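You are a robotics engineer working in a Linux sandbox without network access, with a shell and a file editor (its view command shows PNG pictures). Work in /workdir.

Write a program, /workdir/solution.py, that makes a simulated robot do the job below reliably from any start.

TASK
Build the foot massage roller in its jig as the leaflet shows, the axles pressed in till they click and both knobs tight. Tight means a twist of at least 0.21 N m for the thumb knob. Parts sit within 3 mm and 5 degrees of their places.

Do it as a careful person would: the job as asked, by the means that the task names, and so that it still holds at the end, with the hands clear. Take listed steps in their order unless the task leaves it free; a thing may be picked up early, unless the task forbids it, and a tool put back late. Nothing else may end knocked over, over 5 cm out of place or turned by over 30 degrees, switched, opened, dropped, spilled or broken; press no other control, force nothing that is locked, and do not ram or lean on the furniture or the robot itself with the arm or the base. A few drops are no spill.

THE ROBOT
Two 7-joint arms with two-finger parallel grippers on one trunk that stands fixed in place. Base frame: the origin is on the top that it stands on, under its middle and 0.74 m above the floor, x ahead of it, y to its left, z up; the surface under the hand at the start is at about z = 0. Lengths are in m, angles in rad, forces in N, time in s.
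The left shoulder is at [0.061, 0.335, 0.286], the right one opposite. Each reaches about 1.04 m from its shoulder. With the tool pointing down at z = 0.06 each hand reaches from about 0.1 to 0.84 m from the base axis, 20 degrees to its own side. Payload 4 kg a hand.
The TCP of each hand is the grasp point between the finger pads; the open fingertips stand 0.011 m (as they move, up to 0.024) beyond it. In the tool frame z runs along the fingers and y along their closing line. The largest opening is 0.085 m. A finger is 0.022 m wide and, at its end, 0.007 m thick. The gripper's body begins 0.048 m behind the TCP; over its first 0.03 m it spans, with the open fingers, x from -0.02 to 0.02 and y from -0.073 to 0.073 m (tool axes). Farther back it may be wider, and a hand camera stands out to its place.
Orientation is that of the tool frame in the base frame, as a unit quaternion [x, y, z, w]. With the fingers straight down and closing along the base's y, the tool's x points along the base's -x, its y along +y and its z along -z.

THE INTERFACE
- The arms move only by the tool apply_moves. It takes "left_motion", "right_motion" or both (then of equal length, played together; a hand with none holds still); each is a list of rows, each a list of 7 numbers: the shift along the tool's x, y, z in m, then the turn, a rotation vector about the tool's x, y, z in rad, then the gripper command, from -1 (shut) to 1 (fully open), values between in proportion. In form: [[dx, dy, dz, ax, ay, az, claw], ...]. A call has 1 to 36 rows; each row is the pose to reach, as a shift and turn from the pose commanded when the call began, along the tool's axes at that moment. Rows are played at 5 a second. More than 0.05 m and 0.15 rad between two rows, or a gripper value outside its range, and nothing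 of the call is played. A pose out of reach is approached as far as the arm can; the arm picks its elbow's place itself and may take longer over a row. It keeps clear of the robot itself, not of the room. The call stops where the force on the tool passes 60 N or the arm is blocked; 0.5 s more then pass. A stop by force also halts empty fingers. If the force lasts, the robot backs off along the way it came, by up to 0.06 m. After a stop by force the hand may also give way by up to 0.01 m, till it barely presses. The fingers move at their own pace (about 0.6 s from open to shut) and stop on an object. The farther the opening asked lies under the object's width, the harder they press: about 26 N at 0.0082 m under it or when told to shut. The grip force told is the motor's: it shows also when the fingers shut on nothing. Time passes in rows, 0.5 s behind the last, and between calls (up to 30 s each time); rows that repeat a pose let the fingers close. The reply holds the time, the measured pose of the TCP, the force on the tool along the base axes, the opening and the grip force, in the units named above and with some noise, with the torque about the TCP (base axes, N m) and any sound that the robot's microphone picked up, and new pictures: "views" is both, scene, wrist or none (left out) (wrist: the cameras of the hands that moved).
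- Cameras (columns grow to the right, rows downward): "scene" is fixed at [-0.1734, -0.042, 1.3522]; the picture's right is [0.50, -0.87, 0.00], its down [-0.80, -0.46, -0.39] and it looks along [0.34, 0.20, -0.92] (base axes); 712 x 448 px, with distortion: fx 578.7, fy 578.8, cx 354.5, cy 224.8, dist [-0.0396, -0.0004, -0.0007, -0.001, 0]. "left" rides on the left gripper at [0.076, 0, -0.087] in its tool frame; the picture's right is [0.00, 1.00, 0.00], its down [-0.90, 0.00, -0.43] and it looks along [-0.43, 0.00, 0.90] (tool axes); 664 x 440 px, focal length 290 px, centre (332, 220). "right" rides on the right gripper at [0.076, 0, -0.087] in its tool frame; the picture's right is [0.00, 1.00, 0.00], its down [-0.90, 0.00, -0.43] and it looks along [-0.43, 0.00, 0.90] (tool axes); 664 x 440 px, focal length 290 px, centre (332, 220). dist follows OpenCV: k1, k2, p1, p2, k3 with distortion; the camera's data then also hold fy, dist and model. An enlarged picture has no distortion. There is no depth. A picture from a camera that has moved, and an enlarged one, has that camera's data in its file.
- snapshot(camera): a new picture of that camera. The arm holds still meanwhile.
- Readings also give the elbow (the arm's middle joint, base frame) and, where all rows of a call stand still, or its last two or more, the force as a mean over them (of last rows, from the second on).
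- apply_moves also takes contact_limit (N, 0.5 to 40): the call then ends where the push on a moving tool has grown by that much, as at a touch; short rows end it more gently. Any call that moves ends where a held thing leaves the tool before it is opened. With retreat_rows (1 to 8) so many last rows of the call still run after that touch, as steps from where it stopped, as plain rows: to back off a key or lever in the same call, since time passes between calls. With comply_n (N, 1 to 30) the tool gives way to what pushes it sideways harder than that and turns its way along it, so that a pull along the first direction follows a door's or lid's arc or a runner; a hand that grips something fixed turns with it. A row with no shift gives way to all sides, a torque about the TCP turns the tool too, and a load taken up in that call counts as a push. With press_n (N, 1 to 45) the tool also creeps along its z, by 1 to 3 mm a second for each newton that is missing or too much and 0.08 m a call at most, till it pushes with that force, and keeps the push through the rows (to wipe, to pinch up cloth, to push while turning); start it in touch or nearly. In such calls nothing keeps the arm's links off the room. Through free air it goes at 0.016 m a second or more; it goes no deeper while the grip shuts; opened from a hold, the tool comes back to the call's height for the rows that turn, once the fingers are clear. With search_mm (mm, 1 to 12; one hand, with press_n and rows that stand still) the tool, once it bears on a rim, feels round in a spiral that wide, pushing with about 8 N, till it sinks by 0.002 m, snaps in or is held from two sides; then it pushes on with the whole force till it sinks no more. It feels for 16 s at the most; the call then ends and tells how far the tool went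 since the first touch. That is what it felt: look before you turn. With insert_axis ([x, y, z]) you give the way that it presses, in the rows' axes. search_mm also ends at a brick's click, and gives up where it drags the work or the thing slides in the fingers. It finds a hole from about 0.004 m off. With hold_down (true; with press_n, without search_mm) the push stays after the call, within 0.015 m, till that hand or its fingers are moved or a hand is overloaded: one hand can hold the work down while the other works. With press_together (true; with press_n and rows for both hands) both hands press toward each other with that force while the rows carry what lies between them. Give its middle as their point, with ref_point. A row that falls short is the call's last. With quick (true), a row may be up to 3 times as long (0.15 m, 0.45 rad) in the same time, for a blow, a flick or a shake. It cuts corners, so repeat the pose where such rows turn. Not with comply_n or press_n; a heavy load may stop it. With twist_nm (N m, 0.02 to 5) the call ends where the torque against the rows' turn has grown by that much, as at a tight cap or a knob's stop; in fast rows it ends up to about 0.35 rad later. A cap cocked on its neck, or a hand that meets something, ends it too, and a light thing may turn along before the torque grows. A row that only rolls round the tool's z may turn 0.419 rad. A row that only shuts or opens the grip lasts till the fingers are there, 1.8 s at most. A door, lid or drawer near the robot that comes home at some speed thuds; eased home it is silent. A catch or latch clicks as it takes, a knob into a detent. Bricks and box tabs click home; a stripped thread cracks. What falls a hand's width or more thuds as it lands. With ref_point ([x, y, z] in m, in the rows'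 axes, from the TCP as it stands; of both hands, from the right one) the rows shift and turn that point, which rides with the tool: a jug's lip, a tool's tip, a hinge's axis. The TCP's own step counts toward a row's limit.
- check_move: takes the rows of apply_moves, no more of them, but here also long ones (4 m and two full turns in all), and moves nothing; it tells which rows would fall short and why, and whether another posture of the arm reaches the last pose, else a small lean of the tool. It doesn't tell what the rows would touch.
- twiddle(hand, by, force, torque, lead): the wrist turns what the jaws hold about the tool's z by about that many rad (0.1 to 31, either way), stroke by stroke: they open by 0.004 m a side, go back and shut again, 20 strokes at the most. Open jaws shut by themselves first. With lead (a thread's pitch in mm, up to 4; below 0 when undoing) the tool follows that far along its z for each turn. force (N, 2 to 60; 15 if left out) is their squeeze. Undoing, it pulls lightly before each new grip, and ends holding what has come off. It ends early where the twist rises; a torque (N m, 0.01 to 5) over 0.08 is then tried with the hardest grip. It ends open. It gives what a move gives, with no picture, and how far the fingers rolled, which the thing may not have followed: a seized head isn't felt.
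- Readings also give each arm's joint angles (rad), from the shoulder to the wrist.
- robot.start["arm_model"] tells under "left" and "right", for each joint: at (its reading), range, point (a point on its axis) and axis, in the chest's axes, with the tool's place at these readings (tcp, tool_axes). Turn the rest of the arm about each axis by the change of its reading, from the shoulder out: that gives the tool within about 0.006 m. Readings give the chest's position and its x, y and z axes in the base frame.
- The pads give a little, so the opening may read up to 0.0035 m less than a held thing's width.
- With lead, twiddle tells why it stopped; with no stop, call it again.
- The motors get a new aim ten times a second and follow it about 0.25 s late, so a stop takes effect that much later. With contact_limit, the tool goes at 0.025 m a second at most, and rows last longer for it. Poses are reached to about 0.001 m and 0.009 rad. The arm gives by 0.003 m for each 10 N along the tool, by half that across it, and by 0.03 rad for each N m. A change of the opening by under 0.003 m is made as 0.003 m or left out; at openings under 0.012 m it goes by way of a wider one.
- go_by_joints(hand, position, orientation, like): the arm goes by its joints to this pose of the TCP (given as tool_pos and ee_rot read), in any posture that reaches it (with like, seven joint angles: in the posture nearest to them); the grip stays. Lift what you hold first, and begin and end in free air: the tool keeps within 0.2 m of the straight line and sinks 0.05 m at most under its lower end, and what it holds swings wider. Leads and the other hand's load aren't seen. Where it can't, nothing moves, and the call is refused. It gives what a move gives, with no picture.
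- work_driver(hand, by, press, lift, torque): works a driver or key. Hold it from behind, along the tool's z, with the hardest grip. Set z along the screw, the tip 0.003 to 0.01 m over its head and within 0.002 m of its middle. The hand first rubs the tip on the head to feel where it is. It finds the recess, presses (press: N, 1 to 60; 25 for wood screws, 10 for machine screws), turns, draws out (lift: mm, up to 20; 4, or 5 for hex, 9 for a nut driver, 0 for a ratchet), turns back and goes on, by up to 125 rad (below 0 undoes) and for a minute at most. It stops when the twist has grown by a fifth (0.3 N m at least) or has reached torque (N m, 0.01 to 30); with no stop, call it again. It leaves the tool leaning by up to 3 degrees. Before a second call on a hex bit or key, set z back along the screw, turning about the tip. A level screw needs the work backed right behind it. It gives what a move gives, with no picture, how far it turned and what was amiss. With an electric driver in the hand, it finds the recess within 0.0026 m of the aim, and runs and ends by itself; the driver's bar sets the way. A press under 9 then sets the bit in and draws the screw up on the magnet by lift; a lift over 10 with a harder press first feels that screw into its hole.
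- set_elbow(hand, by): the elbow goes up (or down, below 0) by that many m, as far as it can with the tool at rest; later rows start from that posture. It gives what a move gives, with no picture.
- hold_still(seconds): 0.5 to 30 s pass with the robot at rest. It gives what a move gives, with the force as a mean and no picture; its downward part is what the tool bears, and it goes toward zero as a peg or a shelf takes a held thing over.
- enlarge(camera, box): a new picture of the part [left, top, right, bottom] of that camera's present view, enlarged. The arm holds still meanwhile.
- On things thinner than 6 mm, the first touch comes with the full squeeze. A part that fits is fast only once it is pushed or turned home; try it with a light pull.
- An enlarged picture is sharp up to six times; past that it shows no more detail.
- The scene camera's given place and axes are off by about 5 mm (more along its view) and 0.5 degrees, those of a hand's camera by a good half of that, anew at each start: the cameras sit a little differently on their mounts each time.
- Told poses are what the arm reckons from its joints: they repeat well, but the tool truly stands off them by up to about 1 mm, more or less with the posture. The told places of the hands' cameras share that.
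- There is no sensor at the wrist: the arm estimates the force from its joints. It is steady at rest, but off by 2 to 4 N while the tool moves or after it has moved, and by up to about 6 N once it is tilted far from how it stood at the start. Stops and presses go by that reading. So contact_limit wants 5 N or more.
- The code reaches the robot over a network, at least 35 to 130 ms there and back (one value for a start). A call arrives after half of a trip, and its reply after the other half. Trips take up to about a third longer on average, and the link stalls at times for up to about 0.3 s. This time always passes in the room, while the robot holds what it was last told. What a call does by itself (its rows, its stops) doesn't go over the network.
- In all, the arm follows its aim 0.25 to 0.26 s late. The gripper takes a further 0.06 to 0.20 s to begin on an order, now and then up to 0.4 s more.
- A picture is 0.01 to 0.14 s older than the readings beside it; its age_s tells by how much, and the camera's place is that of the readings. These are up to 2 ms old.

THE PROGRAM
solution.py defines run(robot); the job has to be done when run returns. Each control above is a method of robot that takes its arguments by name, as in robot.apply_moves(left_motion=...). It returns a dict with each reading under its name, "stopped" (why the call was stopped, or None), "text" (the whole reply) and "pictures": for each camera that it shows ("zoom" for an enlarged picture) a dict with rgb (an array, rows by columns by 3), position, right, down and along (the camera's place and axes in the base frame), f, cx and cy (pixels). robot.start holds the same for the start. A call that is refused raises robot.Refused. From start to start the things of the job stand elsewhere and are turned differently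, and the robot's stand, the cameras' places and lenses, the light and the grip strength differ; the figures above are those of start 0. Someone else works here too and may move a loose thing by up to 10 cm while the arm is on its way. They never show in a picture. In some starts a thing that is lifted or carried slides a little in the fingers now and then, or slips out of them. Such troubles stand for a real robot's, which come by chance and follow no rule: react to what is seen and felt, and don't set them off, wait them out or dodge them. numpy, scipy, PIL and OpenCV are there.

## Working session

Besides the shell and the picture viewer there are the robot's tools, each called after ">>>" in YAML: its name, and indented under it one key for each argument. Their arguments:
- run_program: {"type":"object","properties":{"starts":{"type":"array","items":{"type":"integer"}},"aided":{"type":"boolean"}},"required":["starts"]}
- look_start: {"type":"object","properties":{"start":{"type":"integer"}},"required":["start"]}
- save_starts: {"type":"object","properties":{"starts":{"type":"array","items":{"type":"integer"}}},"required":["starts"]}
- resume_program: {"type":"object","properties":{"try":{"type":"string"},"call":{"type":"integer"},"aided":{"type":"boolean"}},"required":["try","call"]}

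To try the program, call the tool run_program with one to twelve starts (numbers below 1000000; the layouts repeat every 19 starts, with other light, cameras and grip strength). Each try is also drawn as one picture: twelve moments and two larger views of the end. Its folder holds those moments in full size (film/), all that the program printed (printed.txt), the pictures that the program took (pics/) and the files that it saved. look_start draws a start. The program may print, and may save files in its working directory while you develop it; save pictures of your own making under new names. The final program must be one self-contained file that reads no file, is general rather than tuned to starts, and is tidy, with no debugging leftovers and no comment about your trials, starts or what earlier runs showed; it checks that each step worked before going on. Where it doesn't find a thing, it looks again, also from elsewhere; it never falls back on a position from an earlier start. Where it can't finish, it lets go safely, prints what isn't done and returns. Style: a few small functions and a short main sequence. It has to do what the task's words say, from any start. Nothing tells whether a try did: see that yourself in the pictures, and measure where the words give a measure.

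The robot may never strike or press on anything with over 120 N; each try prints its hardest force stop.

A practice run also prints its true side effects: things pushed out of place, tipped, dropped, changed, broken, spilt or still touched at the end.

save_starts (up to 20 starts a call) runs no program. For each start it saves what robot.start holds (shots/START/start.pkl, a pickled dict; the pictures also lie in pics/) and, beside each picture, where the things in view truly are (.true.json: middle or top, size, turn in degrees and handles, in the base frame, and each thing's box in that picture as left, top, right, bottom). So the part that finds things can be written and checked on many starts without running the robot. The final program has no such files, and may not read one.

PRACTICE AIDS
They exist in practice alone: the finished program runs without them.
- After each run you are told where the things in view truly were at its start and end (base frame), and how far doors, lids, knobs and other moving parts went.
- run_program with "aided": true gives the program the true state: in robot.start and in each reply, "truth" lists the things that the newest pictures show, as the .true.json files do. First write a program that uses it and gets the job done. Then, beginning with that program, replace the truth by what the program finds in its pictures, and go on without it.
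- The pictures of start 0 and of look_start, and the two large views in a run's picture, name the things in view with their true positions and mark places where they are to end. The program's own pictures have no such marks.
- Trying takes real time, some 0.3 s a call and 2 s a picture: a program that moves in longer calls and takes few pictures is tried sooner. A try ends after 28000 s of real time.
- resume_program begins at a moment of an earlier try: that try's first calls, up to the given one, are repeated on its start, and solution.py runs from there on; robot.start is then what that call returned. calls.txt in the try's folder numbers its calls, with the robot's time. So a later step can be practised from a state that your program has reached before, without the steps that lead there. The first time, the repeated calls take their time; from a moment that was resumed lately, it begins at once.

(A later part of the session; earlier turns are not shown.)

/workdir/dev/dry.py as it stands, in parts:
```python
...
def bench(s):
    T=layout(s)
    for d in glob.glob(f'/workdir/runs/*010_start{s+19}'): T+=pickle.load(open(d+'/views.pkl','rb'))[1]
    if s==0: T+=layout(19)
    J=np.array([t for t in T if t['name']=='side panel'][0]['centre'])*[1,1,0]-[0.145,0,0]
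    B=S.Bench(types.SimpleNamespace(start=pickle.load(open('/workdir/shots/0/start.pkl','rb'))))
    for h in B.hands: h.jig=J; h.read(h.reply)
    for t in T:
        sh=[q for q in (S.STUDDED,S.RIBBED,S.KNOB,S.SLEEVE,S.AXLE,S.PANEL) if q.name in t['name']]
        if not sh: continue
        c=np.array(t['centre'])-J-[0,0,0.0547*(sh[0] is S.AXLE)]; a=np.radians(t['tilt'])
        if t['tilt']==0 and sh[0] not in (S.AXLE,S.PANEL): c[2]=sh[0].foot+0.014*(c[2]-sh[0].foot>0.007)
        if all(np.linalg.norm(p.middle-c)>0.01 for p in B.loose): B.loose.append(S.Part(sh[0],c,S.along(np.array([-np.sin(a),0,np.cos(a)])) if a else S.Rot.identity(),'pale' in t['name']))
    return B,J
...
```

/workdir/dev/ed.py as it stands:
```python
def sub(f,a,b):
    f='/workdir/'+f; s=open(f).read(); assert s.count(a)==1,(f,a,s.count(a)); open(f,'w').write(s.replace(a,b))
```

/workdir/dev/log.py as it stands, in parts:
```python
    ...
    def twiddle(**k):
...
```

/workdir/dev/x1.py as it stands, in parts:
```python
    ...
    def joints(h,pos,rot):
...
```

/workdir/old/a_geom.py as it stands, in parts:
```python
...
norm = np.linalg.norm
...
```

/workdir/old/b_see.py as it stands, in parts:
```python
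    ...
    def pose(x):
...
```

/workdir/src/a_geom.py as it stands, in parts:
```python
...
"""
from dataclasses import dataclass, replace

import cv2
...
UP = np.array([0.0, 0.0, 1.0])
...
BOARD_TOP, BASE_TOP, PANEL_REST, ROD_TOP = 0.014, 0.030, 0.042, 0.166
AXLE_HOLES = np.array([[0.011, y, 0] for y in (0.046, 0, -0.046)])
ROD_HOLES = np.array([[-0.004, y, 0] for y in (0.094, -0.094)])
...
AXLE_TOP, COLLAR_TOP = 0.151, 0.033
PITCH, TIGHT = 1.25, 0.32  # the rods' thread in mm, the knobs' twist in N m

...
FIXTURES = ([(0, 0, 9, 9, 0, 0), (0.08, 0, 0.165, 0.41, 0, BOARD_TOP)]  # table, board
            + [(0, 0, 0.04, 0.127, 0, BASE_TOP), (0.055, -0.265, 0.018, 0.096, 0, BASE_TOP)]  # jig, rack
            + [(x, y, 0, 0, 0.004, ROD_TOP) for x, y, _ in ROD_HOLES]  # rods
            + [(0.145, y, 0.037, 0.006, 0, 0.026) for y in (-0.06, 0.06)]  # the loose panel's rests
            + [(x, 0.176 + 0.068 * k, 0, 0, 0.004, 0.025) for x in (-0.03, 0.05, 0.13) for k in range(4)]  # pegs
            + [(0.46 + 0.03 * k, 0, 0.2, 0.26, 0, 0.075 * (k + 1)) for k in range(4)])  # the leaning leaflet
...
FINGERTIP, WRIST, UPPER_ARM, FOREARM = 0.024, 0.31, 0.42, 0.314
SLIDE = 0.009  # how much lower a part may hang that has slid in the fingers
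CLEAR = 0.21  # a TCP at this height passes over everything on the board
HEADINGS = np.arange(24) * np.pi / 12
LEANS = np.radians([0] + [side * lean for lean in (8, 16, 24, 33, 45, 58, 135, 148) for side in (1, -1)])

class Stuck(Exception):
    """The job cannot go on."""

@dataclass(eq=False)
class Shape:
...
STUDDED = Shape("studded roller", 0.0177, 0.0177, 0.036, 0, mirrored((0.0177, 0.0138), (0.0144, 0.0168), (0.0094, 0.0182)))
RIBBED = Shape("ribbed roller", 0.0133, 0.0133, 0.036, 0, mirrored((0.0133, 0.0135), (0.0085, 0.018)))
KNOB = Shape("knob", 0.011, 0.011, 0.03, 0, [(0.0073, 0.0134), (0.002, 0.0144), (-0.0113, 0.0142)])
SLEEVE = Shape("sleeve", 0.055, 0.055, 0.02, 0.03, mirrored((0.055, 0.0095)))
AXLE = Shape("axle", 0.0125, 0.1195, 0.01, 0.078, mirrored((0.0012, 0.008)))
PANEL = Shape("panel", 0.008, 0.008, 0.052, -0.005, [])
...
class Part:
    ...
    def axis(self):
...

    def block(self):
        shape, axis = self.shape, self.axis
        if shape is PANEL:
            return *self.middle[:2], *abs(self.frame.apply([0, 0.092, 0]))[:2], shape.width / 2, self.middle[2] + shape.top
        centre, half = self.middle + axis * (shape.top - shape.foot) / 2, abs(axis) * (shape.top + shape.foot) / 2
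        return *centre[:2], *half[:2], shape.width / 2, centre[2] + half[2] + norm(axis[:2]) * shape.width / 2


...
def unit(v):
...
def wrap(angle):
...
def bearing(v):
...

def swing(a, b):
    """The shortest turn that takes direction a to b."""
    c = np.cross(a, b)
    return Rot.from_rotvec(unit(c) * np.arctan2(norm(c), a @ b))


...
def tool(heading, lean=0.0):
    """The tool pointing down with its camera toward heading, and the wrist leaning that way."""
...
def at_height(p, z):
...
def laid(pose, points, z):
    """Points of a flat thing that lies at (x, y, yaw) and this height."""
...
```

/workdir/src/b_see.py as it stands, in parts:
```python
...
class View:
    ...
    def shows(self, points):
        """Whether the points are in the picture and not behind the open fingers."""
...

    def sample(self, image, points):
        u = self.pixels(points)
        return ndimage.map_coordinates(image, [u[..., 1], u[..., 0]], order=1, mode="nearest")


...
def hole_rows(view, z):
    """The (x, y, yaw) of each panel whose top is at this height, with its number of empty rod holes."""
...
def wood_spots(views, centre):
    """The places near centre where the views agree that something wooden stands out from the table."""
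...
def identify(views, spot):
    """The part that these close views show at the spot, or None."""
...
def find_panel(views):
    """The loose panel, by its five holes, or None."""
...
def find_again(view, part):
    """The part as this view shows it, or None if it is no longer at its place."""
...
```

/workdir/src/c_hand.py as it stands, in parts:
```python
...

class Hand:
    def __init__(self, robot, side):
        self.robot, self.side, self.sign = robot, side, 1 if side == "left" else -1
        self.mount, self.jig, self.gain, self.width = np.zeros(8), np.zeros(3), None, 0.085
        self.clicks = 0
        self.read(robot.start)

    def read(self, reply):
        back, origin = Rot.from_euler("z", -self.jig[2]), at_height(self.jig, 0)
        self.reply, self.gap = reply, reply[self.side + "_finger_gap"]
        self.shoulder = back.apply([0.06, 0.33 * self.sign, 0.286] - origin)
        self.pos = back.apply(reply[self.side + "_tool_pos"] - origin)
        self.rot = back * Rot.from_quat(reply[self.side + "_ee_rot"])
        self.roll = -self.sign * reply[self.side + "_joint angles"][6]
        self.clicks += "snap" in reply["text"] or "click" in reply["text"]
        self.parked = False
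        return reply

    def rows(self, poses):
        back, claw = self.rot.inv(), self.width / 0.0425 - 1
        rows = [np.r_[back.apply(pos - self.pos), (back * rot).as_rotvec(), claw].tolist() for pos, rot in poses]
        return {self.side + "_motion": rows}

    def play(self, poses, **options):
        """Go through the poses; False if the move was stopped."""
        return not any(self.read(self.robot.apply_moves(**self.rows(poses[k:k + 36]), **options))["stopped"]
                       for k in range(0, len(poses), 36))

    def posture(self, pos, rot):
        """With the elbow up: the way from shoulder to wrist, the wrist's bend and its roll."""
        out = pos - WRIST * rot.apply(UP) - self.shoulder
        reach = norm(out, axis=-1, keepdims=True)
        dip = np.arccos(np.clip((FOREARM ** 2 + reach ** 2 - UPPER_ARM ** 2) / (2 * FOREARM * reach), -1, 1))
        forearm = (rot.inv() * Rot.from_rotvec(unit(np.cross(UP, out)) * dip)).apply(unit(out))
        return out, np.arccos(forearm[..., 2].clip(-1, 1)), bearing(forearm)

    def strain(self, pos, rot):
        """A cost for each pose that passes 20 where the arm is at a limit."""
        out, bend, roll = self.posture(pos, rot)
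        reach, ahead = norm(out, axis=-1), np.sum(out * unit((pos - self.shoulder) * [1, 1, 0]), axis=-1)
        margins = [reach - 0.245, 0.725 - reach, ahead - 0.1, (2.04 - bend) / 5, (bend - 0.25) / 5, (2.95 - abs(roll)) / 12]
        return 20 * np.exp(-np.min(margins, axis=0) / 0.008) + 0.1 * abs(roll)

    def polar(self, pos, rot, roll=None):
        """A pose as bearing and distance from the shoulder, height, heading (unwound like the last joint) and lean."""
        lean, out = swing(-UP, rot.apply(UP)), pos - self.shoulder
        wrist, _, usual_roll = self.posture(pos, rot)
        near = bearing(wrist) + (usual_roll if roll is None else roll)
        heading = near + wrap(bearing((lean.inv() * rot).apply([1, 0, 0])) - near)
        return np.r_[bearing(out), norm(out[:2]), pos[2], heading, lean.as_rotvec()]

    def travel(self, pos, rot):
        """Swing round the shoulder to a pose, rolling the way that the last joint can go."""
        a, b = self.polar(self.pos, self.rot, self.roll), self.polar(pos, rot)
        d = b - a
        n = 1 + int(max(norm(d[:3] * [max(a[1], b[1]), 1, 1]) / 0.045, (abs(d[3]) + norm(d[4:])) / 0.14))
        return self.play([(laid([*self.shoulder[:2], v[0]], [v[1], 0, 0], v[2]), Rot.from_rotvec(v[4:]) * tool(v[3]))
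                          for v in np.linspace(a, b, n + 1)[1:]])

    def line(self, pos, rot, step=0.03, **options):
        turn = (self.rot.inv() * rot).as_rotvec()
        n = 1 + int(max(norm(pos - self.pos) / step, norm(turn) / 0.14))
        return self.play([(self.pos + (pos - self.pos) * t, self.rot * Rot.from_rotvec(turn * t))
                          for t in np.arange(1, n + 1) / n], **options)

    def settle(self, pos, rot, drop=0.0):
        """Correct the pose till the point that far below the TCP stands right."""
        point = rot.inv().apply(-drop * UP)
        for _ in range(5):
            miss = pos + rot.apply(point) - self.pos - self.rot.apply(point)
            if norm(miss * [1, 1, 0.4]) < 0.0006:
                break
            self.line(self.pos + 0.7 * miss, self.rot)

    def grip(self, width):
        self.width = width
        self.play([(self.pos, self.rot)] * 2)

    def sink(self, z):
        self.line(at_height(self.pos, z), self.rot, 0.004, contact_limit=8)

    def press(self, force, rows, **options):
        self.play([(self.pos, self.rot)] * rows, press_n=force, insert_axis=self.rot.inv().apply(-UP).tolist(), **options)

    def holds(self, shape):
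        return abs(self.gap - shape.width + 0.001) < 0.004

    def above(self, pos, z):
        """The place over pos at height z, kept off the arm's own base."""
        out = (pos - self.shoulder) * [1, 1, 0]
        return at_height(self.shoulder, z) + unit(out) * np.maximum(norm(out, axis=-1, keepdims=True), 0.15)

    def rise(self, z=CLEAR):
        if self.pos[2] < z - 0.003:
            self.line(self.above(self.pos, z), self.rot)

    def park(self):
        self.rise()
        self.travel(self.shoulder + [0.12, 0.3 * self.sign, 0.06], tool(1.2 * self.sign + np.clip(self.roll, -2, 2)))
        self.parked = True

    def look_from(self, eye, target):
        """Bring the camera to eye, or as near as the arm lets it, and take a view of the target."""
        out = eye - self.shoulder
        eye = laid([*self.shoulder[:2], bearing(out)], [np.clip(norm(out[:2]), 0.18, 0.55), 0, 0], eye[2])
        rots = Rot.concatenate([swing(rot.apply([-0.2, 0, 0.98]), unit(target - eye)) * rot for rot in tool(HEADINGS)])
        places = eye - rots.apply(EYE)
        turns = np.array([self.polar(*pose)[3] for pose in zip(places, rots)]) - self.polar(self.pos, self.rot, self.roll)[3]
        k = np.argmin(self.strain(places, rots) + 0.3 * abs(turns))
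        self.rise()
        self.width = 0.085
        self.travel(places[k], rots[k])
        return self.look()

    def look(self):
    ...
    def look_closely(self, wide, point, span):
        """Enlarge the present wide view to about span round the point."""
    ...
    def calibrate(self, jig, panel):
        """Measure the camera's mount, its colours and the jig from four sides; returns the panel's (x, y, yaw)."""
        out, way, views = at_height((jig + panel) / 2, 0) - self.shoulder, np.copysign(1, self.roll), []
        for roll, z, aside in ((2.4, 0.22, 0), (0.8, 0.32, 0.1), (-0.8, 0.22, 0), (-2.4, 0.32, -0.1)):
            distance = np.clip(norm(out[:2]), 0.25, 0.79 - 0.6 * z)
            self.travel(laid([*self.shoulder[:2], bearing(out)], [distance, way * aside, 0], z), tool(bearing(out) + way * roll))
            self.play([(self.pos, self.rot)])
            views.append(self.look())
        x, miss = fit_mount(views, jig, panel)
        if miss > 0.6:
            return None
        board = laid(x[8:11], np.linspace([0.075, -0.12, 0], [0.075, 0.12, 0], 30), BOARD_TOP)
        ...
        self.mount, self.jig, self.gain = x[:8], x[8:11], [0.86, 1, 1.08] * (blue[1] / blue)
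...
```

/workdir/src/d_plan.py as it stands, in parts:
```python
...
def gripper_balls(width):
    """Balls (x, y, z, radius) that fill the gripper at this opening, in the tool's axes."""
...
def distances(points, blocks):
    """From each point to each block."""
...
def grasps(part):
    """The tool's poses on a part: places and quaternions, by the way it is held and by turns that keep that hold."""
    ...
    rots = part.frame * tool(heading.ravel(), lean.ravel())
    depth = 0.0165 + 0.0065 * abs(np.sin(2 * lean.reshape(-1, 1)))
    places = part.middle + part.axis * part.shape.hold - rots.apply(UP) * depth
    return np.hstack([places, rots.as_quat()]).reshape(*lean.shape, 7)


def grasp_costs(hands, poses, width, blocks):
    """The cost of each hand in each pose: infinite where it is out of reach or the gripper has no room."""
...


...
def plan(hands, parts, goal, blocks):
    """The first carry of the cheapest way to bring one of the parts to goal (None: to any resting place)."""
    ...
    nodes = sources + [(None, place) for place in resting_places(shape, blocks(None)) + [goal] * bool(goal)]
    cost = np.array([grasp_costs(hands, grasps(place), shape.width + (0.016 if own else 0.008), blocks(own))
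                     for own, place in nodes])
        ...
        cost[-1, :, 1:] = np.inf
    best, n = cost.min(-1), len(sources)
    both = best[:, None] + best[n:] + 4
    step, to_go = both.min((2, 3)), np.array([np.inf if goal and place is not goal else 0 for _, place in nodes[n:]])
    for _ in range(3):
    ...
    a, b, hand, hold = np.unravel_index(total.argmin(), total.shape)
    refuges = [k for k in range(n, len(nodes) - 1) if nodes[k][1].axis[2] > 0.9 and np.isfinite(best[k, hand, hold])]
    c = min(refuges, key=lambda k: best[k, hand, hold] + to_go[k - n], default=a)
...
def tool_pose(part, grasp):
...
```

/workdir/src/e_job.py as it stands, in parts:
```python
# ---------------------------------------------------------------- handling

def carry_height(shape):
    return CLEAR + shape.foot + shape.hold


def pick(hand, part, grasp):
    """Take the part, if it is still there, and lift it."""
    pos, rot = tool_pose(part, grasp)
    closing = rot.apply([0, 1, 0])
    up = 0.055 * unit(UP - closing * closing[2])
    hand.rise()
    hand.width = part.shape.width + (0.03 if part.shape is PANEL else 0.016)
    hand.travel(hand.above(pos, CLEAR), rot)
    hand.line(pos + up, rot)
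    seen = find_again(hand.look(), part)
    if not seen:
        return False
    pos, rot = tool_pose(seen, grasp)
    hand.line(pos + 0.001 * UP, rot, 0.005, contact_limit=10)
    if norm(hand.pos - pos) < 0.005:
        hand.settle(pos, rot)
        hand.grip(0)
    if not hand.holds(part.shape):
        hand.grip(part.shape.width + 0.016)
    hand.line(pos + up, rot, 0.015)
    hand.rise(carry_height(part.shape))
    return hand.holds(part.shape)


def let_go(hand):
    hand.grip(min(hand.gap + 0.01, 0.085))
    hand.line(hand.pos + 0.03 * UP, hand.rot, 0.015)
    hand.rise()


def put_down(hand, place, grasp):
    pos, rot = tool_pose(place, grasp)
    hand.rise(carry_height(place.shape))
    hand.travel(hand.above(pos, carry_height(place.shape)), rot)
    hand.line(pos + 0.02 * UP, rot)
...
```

```bash
cd /workdir && python - <<'E'
import sys; sys.path.insert(0,'dev')
from ed import sub
f='src/c_hand.py'
s=open(f).read()
a=s.index('class Hand:'); b=s.index('    def line(self')
s=s[:a]+'''class Hand:
    def __init__(self, robot, side):
        self.robot, self.side, self.sign = robot, side, 1 if side == "left" else -1
        self.mount, self.jig, self.gain, self.width = np.zeros(8), np.zeros(3), None, 0.085
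        self.clicks, self.barred = 0, []
        self.read(robot.start)

    def read(self, reply):
        back, origin = Rot.from_euler("z", -self.jig[2]), at_height(self.jig, 0)
        self.reply, self.gap, joints = reply, reply[self.side + "_finger_gap"], reply[self.side + "_joint angles"]
        self.shoulder, self.other_shoulder = back.apply([[0.06, y * self.sign, 0.286] for y in (0.33, -0.33)] - origin)
        self.pos = back.apply(reply[self.side + "_tool_pos"] - origin)
        self.rot = back * Rot.from_quat(reply[self.side + "_ee_rot"])
        self.twist, self.roll = joints[2], -self.sign * joints[6]
        self.clicks += "snap" in reply["text"] or "click" in reply["text"]
        self.parked = False
        return reply

    def rows(self, poses):
        back, claw = self.rot.inv(), self.width / 0.0425 - 1
        rows = [np.r_[back.apply(pos - self.pos), (back * rot).as_rotvec(), claw].tolist() for pos, rot in poses]
        return {self.side + "_motion": rows}

    def play(self, poses, **options):
        """Go through the poses; False if the move was stopped or fell short."""
        for batch in (poses[k:k + 36] for k in range(0, len(poses), 36)):
            if self.read(self.robot.apply_moves(**self.rows(batch), **options))["stopped"] or norm(self.pos - batch[-1][0]) > 0.02:
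                return False
        return True

    def could_play(self, poses):
        return "fall short" not in self.robot.check_move(**self.rows(poses))["text"]

    def posture(self, pos, rot):
        """With the elbow up: the way from shoulder to wrist, the wrist's bend and its roll."""
        out = pos - WRIST * rot.apply(UP) - self.shoulder
        dip = corner(FOREARM, norm(out, axis=-1, keepdims=True), UPPER_ARM)
        forearm = (rot.inv() * Rot.from_rotvec(unit(np.cross(UP, out)) * dip)).apply(unit(out))
        return out, np.arccos(forearm[..., 2].clip(-1, 1)), bearing(forearm)

    def strain(self, pos, rot):
        """A cost for each pose that passes 20 where the arm is at a limit or was barred before."""
        out, bend, roll = self.posture(pos, rot)
        reach, ahead = norm(out, axis=-1), np.sum(out * unit((pos - self.shoulder) * [1, 1, 0]), axis=-1)
        margins = [reach - 0.245, 0.725 - reach, ahead - 0.1, (2.04 - bend) / 5, (bend - 0.25) / 5, (2.95 - abs(roll)) / 12]
        margins += [norm((point - self.other_shoulder)[..., :2], axis=-1) - 0.15 for point in (pos, self.shoulder + out)]
        barred = sum((norm(pos - p, axis=-1) < 0.04) * (2 + 20 * ((rot * r.inv()).magnitude() < 0.35)) for p, r in self.barred)
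        return 20 * np.exp(-np.min(margins, axis=0) / 0.008) + 0.2 * abs(roll) + barred

    def polar(self, pos, rot, roll=None):
        """A pose as bearing and distance from the shoulder, height, heading (unwound like the last joint) and lean."""
        lean, out = swing(-UP, rot.apply(UP)), pos - self.shoulder
        wrist, _, usual_roll = self.posture(pos, rot)
        near = bearing(wrist) + (usual_roll if roll is None else roll)
        heading = near + wrap(bearing((lean.inv() * rot).apply([1, 0, 0])) - near)
        return np.r_[bearing(out), norm(out[:2]), pos[2], heading, lean.as_rotvec()]

    def route(self, pos, rot):
        """The way round the shoulder to a pose, kept off the leaflet and rolling the way that the last joint can go."""
        a, b = self.polar(self.pos, self.rot, self.roll), self.polar(pos, rot)
        d, bound = b - a, [max(self.pos[0], pos[0], self.shoulder[0] + 0.3), np.inf, np.inf]
        n = 1 + int(max(norm(d[:3] * [max(a[1], b[1]), 1, 1]) / 0.045, (abs(d[3]) + norm(d[4:])) / 0.14))
        return [(np.minimum(laid([*self.shoulder[:2], v[0]], [v[1], 0, 0], v[2]), bound), Rot.from_rotvec(v[4:]) * tool(v[3]))
                for v in np.linspace(a, b, n + 1)[1:]]

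    def travel(self, pos, rot):
        return self.play(self.route(pos, rot))

    def untwist(self):
        """Bring the elbow back up where the upper arm has wound itself round."""
        if abs(self.twist) > 0.6:
            self.rise(CLEAR + 0.05)
            out, bend, roll = self.posture(self.pos, self.rot)
            like = [-self.sign * bearing(out), np.arccos(unit(out)[2]) - corner(UPPER_ARM, norm(out), FOREARM), 0,
                    np.pi - corner(UPPER_ARM, FOREARM, norm(out)), 0, bend, -self.sign * roll]
            with suppress(self.robot.Refused):
                self.read(self.robot.go_by_joints(hand=self.side, position=self.reply[self.side + "_tool_pos"],
                                                  orientation=self.reply[self.side + "_ee_rot"], like=np.array(like).tolist()))

    def go_empty(self, pos, rot):
        self.rise()
        self.untwist()
        if self.pos[2] < CLEAR - 0.015:
            raise Stuck("an arm cannot rise")
        return self.travel(pos, rot)

'''+s[b:]
open(f,'w').write(s)
sub(f,'''        if self.pos[2] < z - 0.003:
            self.line(self.above(self.pos, z), self.rot)
''','''        return self.pos[2] > z - 0.003 or self.line(self.above(self.pos, z), self.rot)
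''')
sub(f,'''        self.rise()
        self.travel(self.shoulder + [0.12, 0.3 * self.sign, 0.06], tool(1.2 * self.sign + np.clip(self.roll, -2, 2)))
''','''        self.go_empty(self.shoulder + [0.2, 0.36 * self.sign, 0.06], tool(self.sign + np.clip(self.roll, -2, 2)))
''')
sub(f,'''        self.travel(places[k], rots[k])
''','''        self.go_empty(places[k], rots[k])
''')
sub(f,'''            self.travel(laid([*self.shoulder[:2], bearing(out)], [distance''','''            self.go_empty(laid([*self.shoulder[:2], bearing(out)], [distance''')
f='src/a_geom.py'
sub(f,'from dataclasses import dataclass, replace\n','from contextlib import suppress\nfrom dataclasses import dataclass, replace\nfrom functools import partial\n')
sub(f,'''def swing(a, b):''','''def corner(a, b, c):
    """A triangle's angle between its sides a and b."""
    return np.arccos(np.clip((a ** 2 + b ** 2 - c ** 2) / (2 * a * b), -1, 1))


def swing(a, b):''')
sub(f,'(8, 16, 24, 33, 45, 58, 135, 148)','(8, 16, 24, 33, 45, 58, 74, 90, 106, 122, 135, 148)')
sub(f,'0.01, 0.078, mirrored','0.01, 0.062, mirrored')
sub(f,'1.25, 0.32 ','1.25, 0.38 ')
sub(f,'''    def block(self):''','''    def ends(self):
        return self.middle - self.axis * self.shape.foot, self.middle + self.axis * self.shape.top

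    def block(self):''')
sub(f,'''        shape, axis = self.shape, self.axis
        if shape is PANEL:
            return *self.middle[:2], *abs(self.frame.apply([0, 0.092, 0]))[:2], shape.width / 2, self.middle[2] + shape.top
        centre, half = self.middle + axis * (shape.top - shape.foot) / 2, abs(axis) * (shape.top + shape.foot) / 2
        return *centre[:2], *half[:2], shape.width / 2, centre[2] + half[2] + norm(axis[:2]) * shape.width / 2
''','''        """Upright round blocks, like those of the fixtures, that cover the part."""
        radius, (a, b) = self.shape.width / 2, self.ends()
        if self.shape is PANEL:
            a, b = b + self.frame.apply([[0, -0.092, 0], [0, 0.092, 0]])
        top = max(a[2], b[2]) + norm(self.axis[:2]) * radius
        n = 1 + int(norm((a - b)[:2]) / radius)
        return [(*(a + (b - a) * (k + 0.5) / n)[:2], 0, 0, radius, top) for k in range(n)]
''')
sub(f,'def block(self)','def blocks(self)')
f='src/d_plan.py'
sub(f,'''    depth = 0.0165 + 0.0065 * abs(np.sin(2 * lean.reshape(-1, 1)))
    places = part.middle + part.axis * part.shape.hold - rots.apply(UP) * depth
''','''    depth = 0.0165 + 0.0065 * abs(np.sin(2 * lean)) + 0.0045 * abs(np.sin(lean)) * (part.shape is AXLE)
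    places = part.middle + part.axis * part.shape.hold - rots.apply(UP) * depth.reshape(-1, 1)
''')
s=open(f).read()
a=s.index('def grasp_costs'); b=s.index('@dataclass')
s=s[:a]+'''def carry_height(shape):
    return CLEAR + shape.foot + shape.hold


def grasp_costs(hands, part, width, blocks):
    """The cost of each hand in each grasp: infinite where it is out of reach or the gripper has no room."""
    poses = grasps(part)
    flat = poses.reshape(-1, 7)
    axes, costs = Rot.from_quat(flat[:, 3:]).as_matrix(), np.full((len(hands), len(flat)), np.inf)
    usable = (axes[:, 2, 2] < -0.48) & (abs(axes[:, 2, 1]) < 0.3)
    if usable.any():
        places, axes, balls = flat[usable, :3], axes[usable], gripper_balls(width)
        near = blocks[distances(at_height(part.middle, 0), blocks) < 0.15 + blocks[:, 5]]
        room = (distances(places[:, None] + balls[:, :3] @ axes.mT, near) - balls[:, 3:]).min(1)
        tight, rots = 20 * np.exp(-room.clip(-0.01) / 0.0015).sum(1), Rot.from_matrix(axes)
        cost = tight + [np.maximum(hand.strain(places, rots), hand.strain(hand.above(places, carry_height(part.shape)), rots))
                        for hand in hands]
        costs[:, usable] = np.where(cost < 20, cost, np.inf) + 4 * norm(axes[:, :2, 2], axis=1) + 10 * abs(axes[:, 2, 1])
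    return costs.reshape(len(hands), *poses.shape[:2])


def resting_places(shape, blocks):
    """Free places on the board where a part can be stood or laid to be taken anew."""
    spots = [np.array([x, y, BOARD_TOP]) for x in (0.01, 0.09, 0.18) for y in np.arange(-5, 6) * 0.0695]
    standing = [Part(shape, spot + shape.foot * UP) for spot in spots]
    frames = [tool(turn, -np.pi / 2) for turn in HEADINGS[::6]]
    lying = [Part(shape, spot + max(shape.width / 2, 0.007) * UP - frame.apply(UP) * shape.hold, frame)
             for spot in spots for frame in frames]
    places = [] if shape is PANEL else lying if shape is AXLE else standing + lying
    return [place for place in places if np.all(abs(np.array(place.ends()) - [0.08, 0, 0]) < [0.15, 0.39, 1])
            and distances(np.linspace(*place.ends(), 5) * [1, 1, 0], blocks[blocks[:, 5] > BOARD_TOP]).min() > 0.032]


'''+s[b:]
open(f,'w').write(s)
sub(f,'grasp_costs(hands, grasps(place), shape','grasp_costs(hands, place, shape')
sub(f,'''    best, n = cost.min(-1), len(sources)
    both = best[:, None] + best[n:] + 4
''','''    best, n, middles = cost.min(-1), len(sources), np.array([place.middle for _, place in nodes])
    both = best[:, None] + best[n:] + 4 + 4 * norm(middles[:, None] - middles[n:], axis=2)[..., None, None]
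''')
sub(f,'''if nodes[k][1].axis[2] > 0.9 and np.isfinite''','''if np.isfinite''')
open('src/e_job.py','w').write('''# ---------------------------------------------------------------- handling

def lift_off(rot):
    """The short way up along the pads by which the fingers come to a part and leave with it."""
    closing = rot.apply([0, 1, 0])
    return 0.055 * unit(UP - closing * closing[2])


def approach(hand, move):
    """Bring the open hand over the part, and make sure that the arm can do the whole carry from there."""
    (pos, rot), end, z = tool_pose(*move.source), tool_pose(*move.target), carry_height(move.part.shape)
    hand.rise()
    hand.width = move.part.shape.width + (0.03 if move.part.shape is PANEL else 0.016)
    arrived = hand.go_empty(hand.above(pos, CLEAR), rot)
    hand.untwist()
    lift = [(p, rot) for p in (pos + lift_off(rot), pos, pos + lift_off(rot), hand.above(pos, z))]
    if not (arrived and hand.could_play(lift)):
        hand.barred.append((pos, rot))
        return False
    if not hand.could_play(lift + hand.route(hand.above(end[0], z), end[1])[::-3][::-1] + [end]):
        hand.barred.append(end)
        return False
    return True


def pick(hand, part, grasp):
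    """Take the part, if it is still there, and lift it."""
    pos, rot = tool_pose(part, grasp)
    seen = hand.line(pos + lift_off(rot), rot) and find_again(hand.look(), part)
    if not seen:
        return False
    pos, rot = tool_pose(seen, grasp)
    hand.width = part.shape.width + 0.016
    hand.line(pos + 0.001 * UP, rot, 0.005, contact_limit=10)
    if norm(hand.pos - pos) < 0.005:
        hand.settle(pos, rot)
        hand.grip(0)
    else:
        hand.barred.append((pos, rot))
    if not hand.holds(part.shape):
        hand.grip(part.shape.width + 0.016)
    return hand.line(pos + lift_off(rot), rot, 0.015) and hand.rise(carry_height(part.shape)) and hand.holds(part.shape)


def let_go(hand):
    hand.grip(min(hand.gap + 0.01, 0.085))
    hand.line(hand.pos + 0.03 * UP, hand.rot, 0.015)
    hand.rise()


def put_down(hand, place, grasp):
    (pos, rot), z = tool_pose(place, grasp), carry_height(place.shape)
    if hand.rise(z) and hand.travel(hand.above(pos, z), rot) and hand.line(pos + 0.025 * UP, rot):
        hand.line(pos - 0.006 * UP, rot, 0.002, contact_limit=6)
        let_go(hand)


def hover(hand, goal, grasp, entry):
    """Carry the held part till its foot stands a little over the height at which it enters its place."""
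    pos, rot = tool_pose(goal, grasp)
    drop = pos[2] - goal.middle[2] + goal.shape.foot
    start = at_height(pos, entry + drop + 2 * SLIDE)
    if hand.travel(at_height(pos, carry_height(goal.shape)), rot) and hand.line(start, rot):
        hand.settle(start, rot, drop)
    return norm(hand.pos - start) < 0.004


def lower_on(hand, goal, grasp, entry):
    """Lower the held part to its place, feeling for the hole if need be; returns by how much the hand stops short."""
    if not hover(hand, goal, grasp, entry):
        return np.inf
    z = tool_pose(goal, grasp)[0][2]
    hand.sink(z - 0.001)
    if not hand.holds(goal.shape):  # it slipped out right over its place, where it can be taken again
        hand.grip(goal.shape.width + 0.012)
        hand.sink(z)
        hand.grip(0)
    for _ in range(2):
        if hand.holds(goal.shape) and hand.pos[2] > z + SLIDE:
            hand.press(10, 4, search_mm=4)
            hand.sink(z - 0.001)
    return hand.pos[2] - z if hand.holds(goal.shape) else np.inf


def press_on_top(hand, part, force):
    """Press a part home with the shut fingertips; returns by how much its top then stands too high."""
    rot = swing(hand.rot.apply(UP), -UP) * hand.rot
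    touch = part.middle + (part.shape.top + FINGERTIP) * UP
    hand.grip(0)
    hand.line(touch + 0.022 * UP, rot)
    hand.settle(touch + 0.022 * UP, rot)
    hand.sink(touch[2] - 0.003)
    hand.press(force, 8)
    proud = hand.pos[2] - touch[2]
    hand.rise()
    return proud


def press_in(hand, goal, grasp):
    """Press an axle in till it clicks: in the grip, and failing that from above."""
    clicks = hand.clicks
    short = lower_on(hand, goal, grasp, BASE_TOP)
    if hand.clicks == clicks and short < 2 * SLIDE and hand.rot.apply(UP)[2] < -0.9:
        hand.press(25, 7)
    if hand.clicks == clicks and short > SLIDE:
        return False
    let_go(hand)
    if hand.clicks == clicks and abs(press_on_top(hand, goal, 35)) > 0.002 and hand.clicks == clicks:
        raise Stuck("it does not click in")
    return True


def slide_on(hand, goal, grasp, entry, seat):
    """Bring a roller or sleeve down its post as far as the fingers reach, and let it go to the height seat."""
    if lower_on(hand, goal, grasp, entry) < 2 * SLIDE:
        let_go(hand)
        return True
    if hand.holds(goal.shape) or norm((hand.pos - tool_pose(goal, grasp)[0])[:2]) > 0.03:
        return False
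    let_go(hand)
    post = at_height(goal.middle, seat)
    views = [hand.look_from(post + [0.12, y, 0.24], post) for y in (-0.05, 0.05)]
    return all(hand.look_closely(view, post, 0.08).is_wood(post) for view in views)


def lay_on(hand, goal, grasp):
    """Bring the panel over the rods and axles, and feel that it lies on the sleeves."""
    if lower_on(hand, goal, grasp, ROD_TOP) > 2 * SLIDE:
        return False
    let_go(hand)
    if abs(press_on_top(hand, goal, 12)) > 0.003:
        raise Stuck("it does not sit on the sleeves")
    return True


def seat_knob(hand):
    """Feel the rod's end with the knob's rim, then dab round the middle till the knob sinks below that height."""
    start, rot = hand.pos, hand.rot

    def dab(offset, z):
        hand.line(at_height(hand.pos, z), rot)
        hand.settle(at_height(start + offset, z), rot)
        hand.press(8, 8)
        return hand.pos[2]

    hand.line(start + rot.apply([0, 0.006, 0]), rot)
    hand.sink(start[2] - 3 * SLIDE)
    rim = dab(rot.apply([0, 0.006, 0]), hand.pos[2] + 0.003)
    offsets = sorted((0.0021 * np.array([a + b / 2, 0.87 * b, 0]) for a in range(-2, 3) for b in range(-2, 3)), key=norm)
    return any(dab(rot.apply(offset), rim + 0.003) < rim - 0.003 for offset in offsets[:19]) and hand.holds(KNOB)


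def screw_on(hand, goal, grasp):
    """Turn a knob down its rod till it goes no farther; one that jams high on the thread is taken off again."""
    if not (hover(hand, goal, grasp, ROD_TOP) and seat_knob(hand)):
        return False
    rolled = 0
    for _ in range(8):
        reply = hand.read(hand.robot.twiddle(hand=hand.side, by=31, lead=PITCH, torque=TIGHT))
        rolled += reply["fingers rolled"]
        if reply["fingers rolled"] < 0.5:
            break
    if rolled > 25 and "twist" in (reply["stopped"] or ""):
        let_go(hand)
        return True
    hand.read(hand.robot.twiddle(hand=hand.side, by=-31, lead=-PITCH, torque=1.5 * TIGHT))
    if hand.gap > KNOB.width + 0.003:
        raise Stuck("it jams on its rod")
    return False


# ---------------------------------------------------------------- the job

class Bench:
    """The two hands and what they know of the parts."""

    def __init__(self, robot):
        self.hands = [Hand(robot, "right"), Hand(robot, "left")]
        self.loose, self.fitted = [], []

    def use(self, hand):
        for other in self.hands:
            if other is not hand and not other.parked:
                other.park()
        return hand

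    def blocks(self, leave_out):
        right, left = (hand.shoulder[:2] for hand in self.hands)
        robot = [(*right, 0, 0, 0.055, 0.35), (*left, 0, 0, 0.055, 0.35), (*((right + left) / 2 - [0.04, 0]), 0, 0, 0.06, 1)]
        parts = [block for part in self.loose + self.fitted if part is not leave_out for block in part.blocks()]
        return np.array(FIXTURES + robot + parts)

    def find_jig(self, hand):
        self.use(hand)
        for x, y in ((0.3, 0.14), (0.36, 0), (0.36, 0.28), (0.45, 0.14), (0.3, -0.14)):
            view = hand.look_from(np.array([x, y + 0.04 * hand.sign, 0.44]), np.array([x + 0.03, y, 0]))
            jigs = [pose for pose, rod_holes in hole_rows(view, BASE_TOP) if rod_holes < 2 and abs(pose[2]) < 1.5]
            panels = [pose for pose, rod_holes in hole_rows(view, PANEL_REST) if rod_holes == 2]
            panel = hand.calibrate(jigs[0], panels[0]) if jigs and panels else None
            if panel is not None:
                middle = laid([0, 0, -hand.jig[2]], at_height(panel - hand.jig, 0), PANEL_REST - PANEL.top)
                self.loose = [Part(PANEL, middle, Rot.from_euler("z", panel[2] - hand.jig[2]))]
                return
        raise Stuck("the jig was not found")

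    def survey(self, x, y):
        """Look at the table round (x, y) from four sides, and add the parts that are new there."""
        centre = np.array([min(x, 0.12), y, 0])
        hand = self.use(min(self.hands, key=lambda h: norm(h.shoulder - centre) + 0.1 * h.parked))
        eyes = centre + np.array([[-0.04, -0.22, 0.44], [-0.12, 0, 0.48], [0.14, 0.04, 0.44], [-0.06, 0.24, 0.42]]) * [1, hand.sign, 1]
        views = [hand.look_from(eye, centre) for eye in eyes]
        if all(part.shape is not PANEL for part in self.loose + self.fitted):
            self.loose += filter(None, [find_panel(views)])
        spots = [spot for spot in wood_spots(views, centre) if self.is_new(spot)]
        close = [[] for _ in spots]
        for eye in eyes[::-1] if spots else []:
            wide = hand.look_from(eye, centre)
            for spot, seen in zip(spots, close):
                if wide.shows(spot):
                    seen.append(hand.look_closely(wide, spot + 0.02 * UP, 0.16))
        for spot, seen in zip(spots, close):
            part = identify(seen, spot) if len(seen) > 1 else None
            if part and self.is_new(part.middle):
                self.loose.append(part)

    def is_new(self, spot):
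        """Whether the spot is on the mat, outside the jig and clear of the known parts."""
        known = np.array([(0, 0, 0.024, 0.114, 0, 1)] + [block for part in self.loose for block in part.blocks()])
        return spot[0] < 0.31 and spot[1] > -0.46 and np.all(distances(at_height(spot, 0), known) > 0.006)

    def find(self, shape, pale):
        """The loose parts of this kind; if none is known, look for them, first where the kit has them."""
        side = 1 if shape in (STUDDED, RIBBED) else -1
        regions = iter([(0.05, 0.28), (0.1, 0), (-0.1, 0.15), (0.12, 0.36), (-0.1, 0.4), (0.05, -0.28), (-0.1, -0.1)])
        while not (parts := [part for part in self.loose if part.shape is shape and part.pale == pale]):
            x, y = next(regions, (None, None))
            if x is None:
                raise Stuck("it was not found")
            self.survey(x, side * y)
        return parts

    def next_move(self, goal):
        """The next carry toward goal; if the parts for it are hemmed in, one that takes a neighbour away."""
        parts = self.find(goal.shape, goal.pale)
        move = plan(self.hands, parts, goal, self.blocks)
        for other in sorted(self.loose, key=lambda part: norm(part.middle - parts[0].middle))[1:3]:
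            move = move or plan(self.hands, [other], None, self.blocks)
        if not move:
            raise Stuck("no hand can get at it")
        return move

    def carry(self, move, goal, fasten):
        """Do one carry. True if the part is then fitted; otherwise it is looked for where it left the hand."""
        hand, aside = move.hand, move.refuge if move.target[0] is goal else move.target
        self.loose.remove(move.part)
        if pick(hand, *move.source) and move.target[0] is goal and fasten(hand, *move.target):
            return True
        for place in (aside, move.source):
            if hand.holds(move.part.shape):
                put_down(hand, *place)
        if hand.holds(move.part.shape):
            raise Stuck("it cannot be put back")
        let_go(hand)
        self.survey(*hand.pos[:2])
        return False

    def fit(self, goal, fasten):
        """Bring a part like goal to its place, regrasping it as often as needed, and fasten it there."""
        for hand in self.hands:
            hand.barred = []
        for _ in range(15):
            move = self.next_move(goal)
            if approach(self.use(move.hand), move) and self.carry(move, goal, fasten):
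                self.fitted.append(goal)
                return
        raise Stuck("it does not go in")

    def let_go_safely(self):
        for hand in self.hands:
            if hand.width == 0 and hand.gap > 0.005:
                hand.sink(FINGERTIP)
                let_go(hand)


def leaflet():
    """The steps in their order, each a part at the place where the fingers leave it, and how it gets there."""
    steps = [(Part(AXLE, at_height(hole, AXLE_TOP - AXLE.top)), press_in) for hole in AXLE_HOLES]
    stacks = [COLLAR_TOP] * 3
    layers = [((STUDDED, True), (RIBBED, False), (STUDDED, True)), ((STUDDED, False), (RIBBED, True), (STUDDED, False)),
              ((STUDDED, True), (RIBBED, True), (STUDDED, True)), (None, (RIBBED, False), None)]
    for k, (shape, pale) in [(k, roller) for layer in layers for k, roller in enumerate(layer) if roller]:
        seat = stacks[k] + shape.foot
        stacks[k] = seat + shape.top
        roller = Part(shape, at_height(AXLE_HOLES[k], max(seat, AXLE_TOP - 0.058)), pale=pale)
        steps.append((roller, partial(slide_on, entry=AXLE_TOP, seat=seat)))
    seat = BASE_TOP + SLEEVE.foot
    steps += [(Part(SLEEVE, at_height(hole, seat)), partial(slide_on, entry=ROD_TOP, seat=seat)) for hole in ROD_HOLES]
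    steps += [(Part(PANEL, (seat + SLEEVE.top + PANEL.foot) * UP), lay_on)]
    return steps + [(Part(KNOB, at_height(hole, ROD_TOP - 0.003 + KNOB.foot)), screw_on) for hole in ROD_HOLES]


def run(robot):
    bench, steps = Bench(robot), leaflet()
    try:
        for hand in bench.hands:
            bench.find_jig(hand)
        bench.survey(0.05, 0.28)
        bench.survey(0.05, -0.28)
        while steps:
            bench.fit(*steps[0])
            steps.pop(0)
    except (Stuck, robot.Refused) as trouble:
        print(f"Stopped at the {steps[0][0].shape.name}: {trouble}. Not fitted:", ", ".join(s[0].shape.name for s in steps))
        bench.let_go_safely()
    with suppress(Stuck):
        bench.use(None)
''')
sub('src/b_see.py','''    def sample(self''','''    def is_wood(self, point):
        return self.sample(self.wood, point) > 0.005 * self.f / norm(point - self.eye) and self.sample(self.red, point) > 0.1

    def sample(self''')
E
cd dev && sed -i 's/c\[2\]-sh\[0\].foot>0.007)/&/' dry.py && time python dry.py
```

```text
0 ax ax ax ST8 RI8 ST ST8 RI8 st-16 ST16 ST24> RI-122> RI33 ST8 RI16 SL16 SL PA KN KN 21s
1 ax ax ax ST RI8 ST ST RI ST58 ST16 RI16 ST RI16 SL8 SL PA KN ? 12s
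2 ax-8 ax ax ST24 RI8 ST8 ST-16 RI16 ST33> st ST8 RI8 ST16 RI8 SL16 SL pa KN KN-148> KN-45> KN 16s
3 AX AX AX ST RI8 ST8 ST RI st ST45 ri ST-58 RI8 SL SL-8 PA ? ? 13s
4 ax ax ax ST RI ST ST RI ST24 ST RI8 ST24 RI16 SL8 SL PA KN ? 15s
5 ax ax ax ST RI8 ST ST RI ST33> ST ST58 RI8 ST58 RI8 SL8 SL PA ? ? 15s
6 AX AX-8 ax ST RI8 ST8 ST RI ri> st> st> st> RI33> ST RI RI8> RI8> RI8> RI8> RI> RI sl sl pa ? ? 43s
7 ax ax ax ST RI ST8 ST RI ST-58> ST ST16 RI8 ST16 RI8 SL8 SL PA ? ? 14s
8 AX8 AX8 AX ST8 RI8 ST ST8 RI8 ST24 ST RI ? RI SL8 SL PA KN ? 9s
9 ax ax ax ST RI ST8 ST RI ST16 ST8 RI33 ? RI24 SL8 SL PA KN ? 10s
10 AX8 AX8 AX ST8 RI8 ST ST8 RI8 ST24 ST RI ST RI8 SL8 SL PA ? ? 9s
11 ax ax ax ST RI8 ST ST8 RI ST24 ST16 RI8 ST45 RI SL8 SL PA KN KN33> KN 15s
12 AX AX AX ST RI ST8 st RI st ST8 RI33 ST33 RI33 SL SL-8 PA ? ? 14s
13 ax ax ax ST RI ST8 ST RI ST24 ST16 RI8 ST24 ? SL8 SL PA KN ? 10s
14 ax-8 ax ax ST24 RI8 ST8 ST-16 RI16 ST33> st ST8 RI8 ST33 RI16 SL16 SL pa ? ? 16s
15 ax ax ax st-16 RI8 ST ST8 RI ST33> ST ST16 RI16 ST24 RI8 SL8 SL PA KN KN 19s
16 AX AX-8 ax st ri ST ST ri st st-16 ri ST33 RI sl sl pa ? ? 12s
17 ax ax ax ST8 RI ST ST RI ST16 ST RI33 ST33 ? SL8 SL PA KN ? 15s
18 AX AX-8 ax st ri-8 ST ST RI st ST24 ri ST24 RI33 sl sl pa ? ? 15s
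real	2m29.180s
user	4m29.330s
sys	0m22.303s
```

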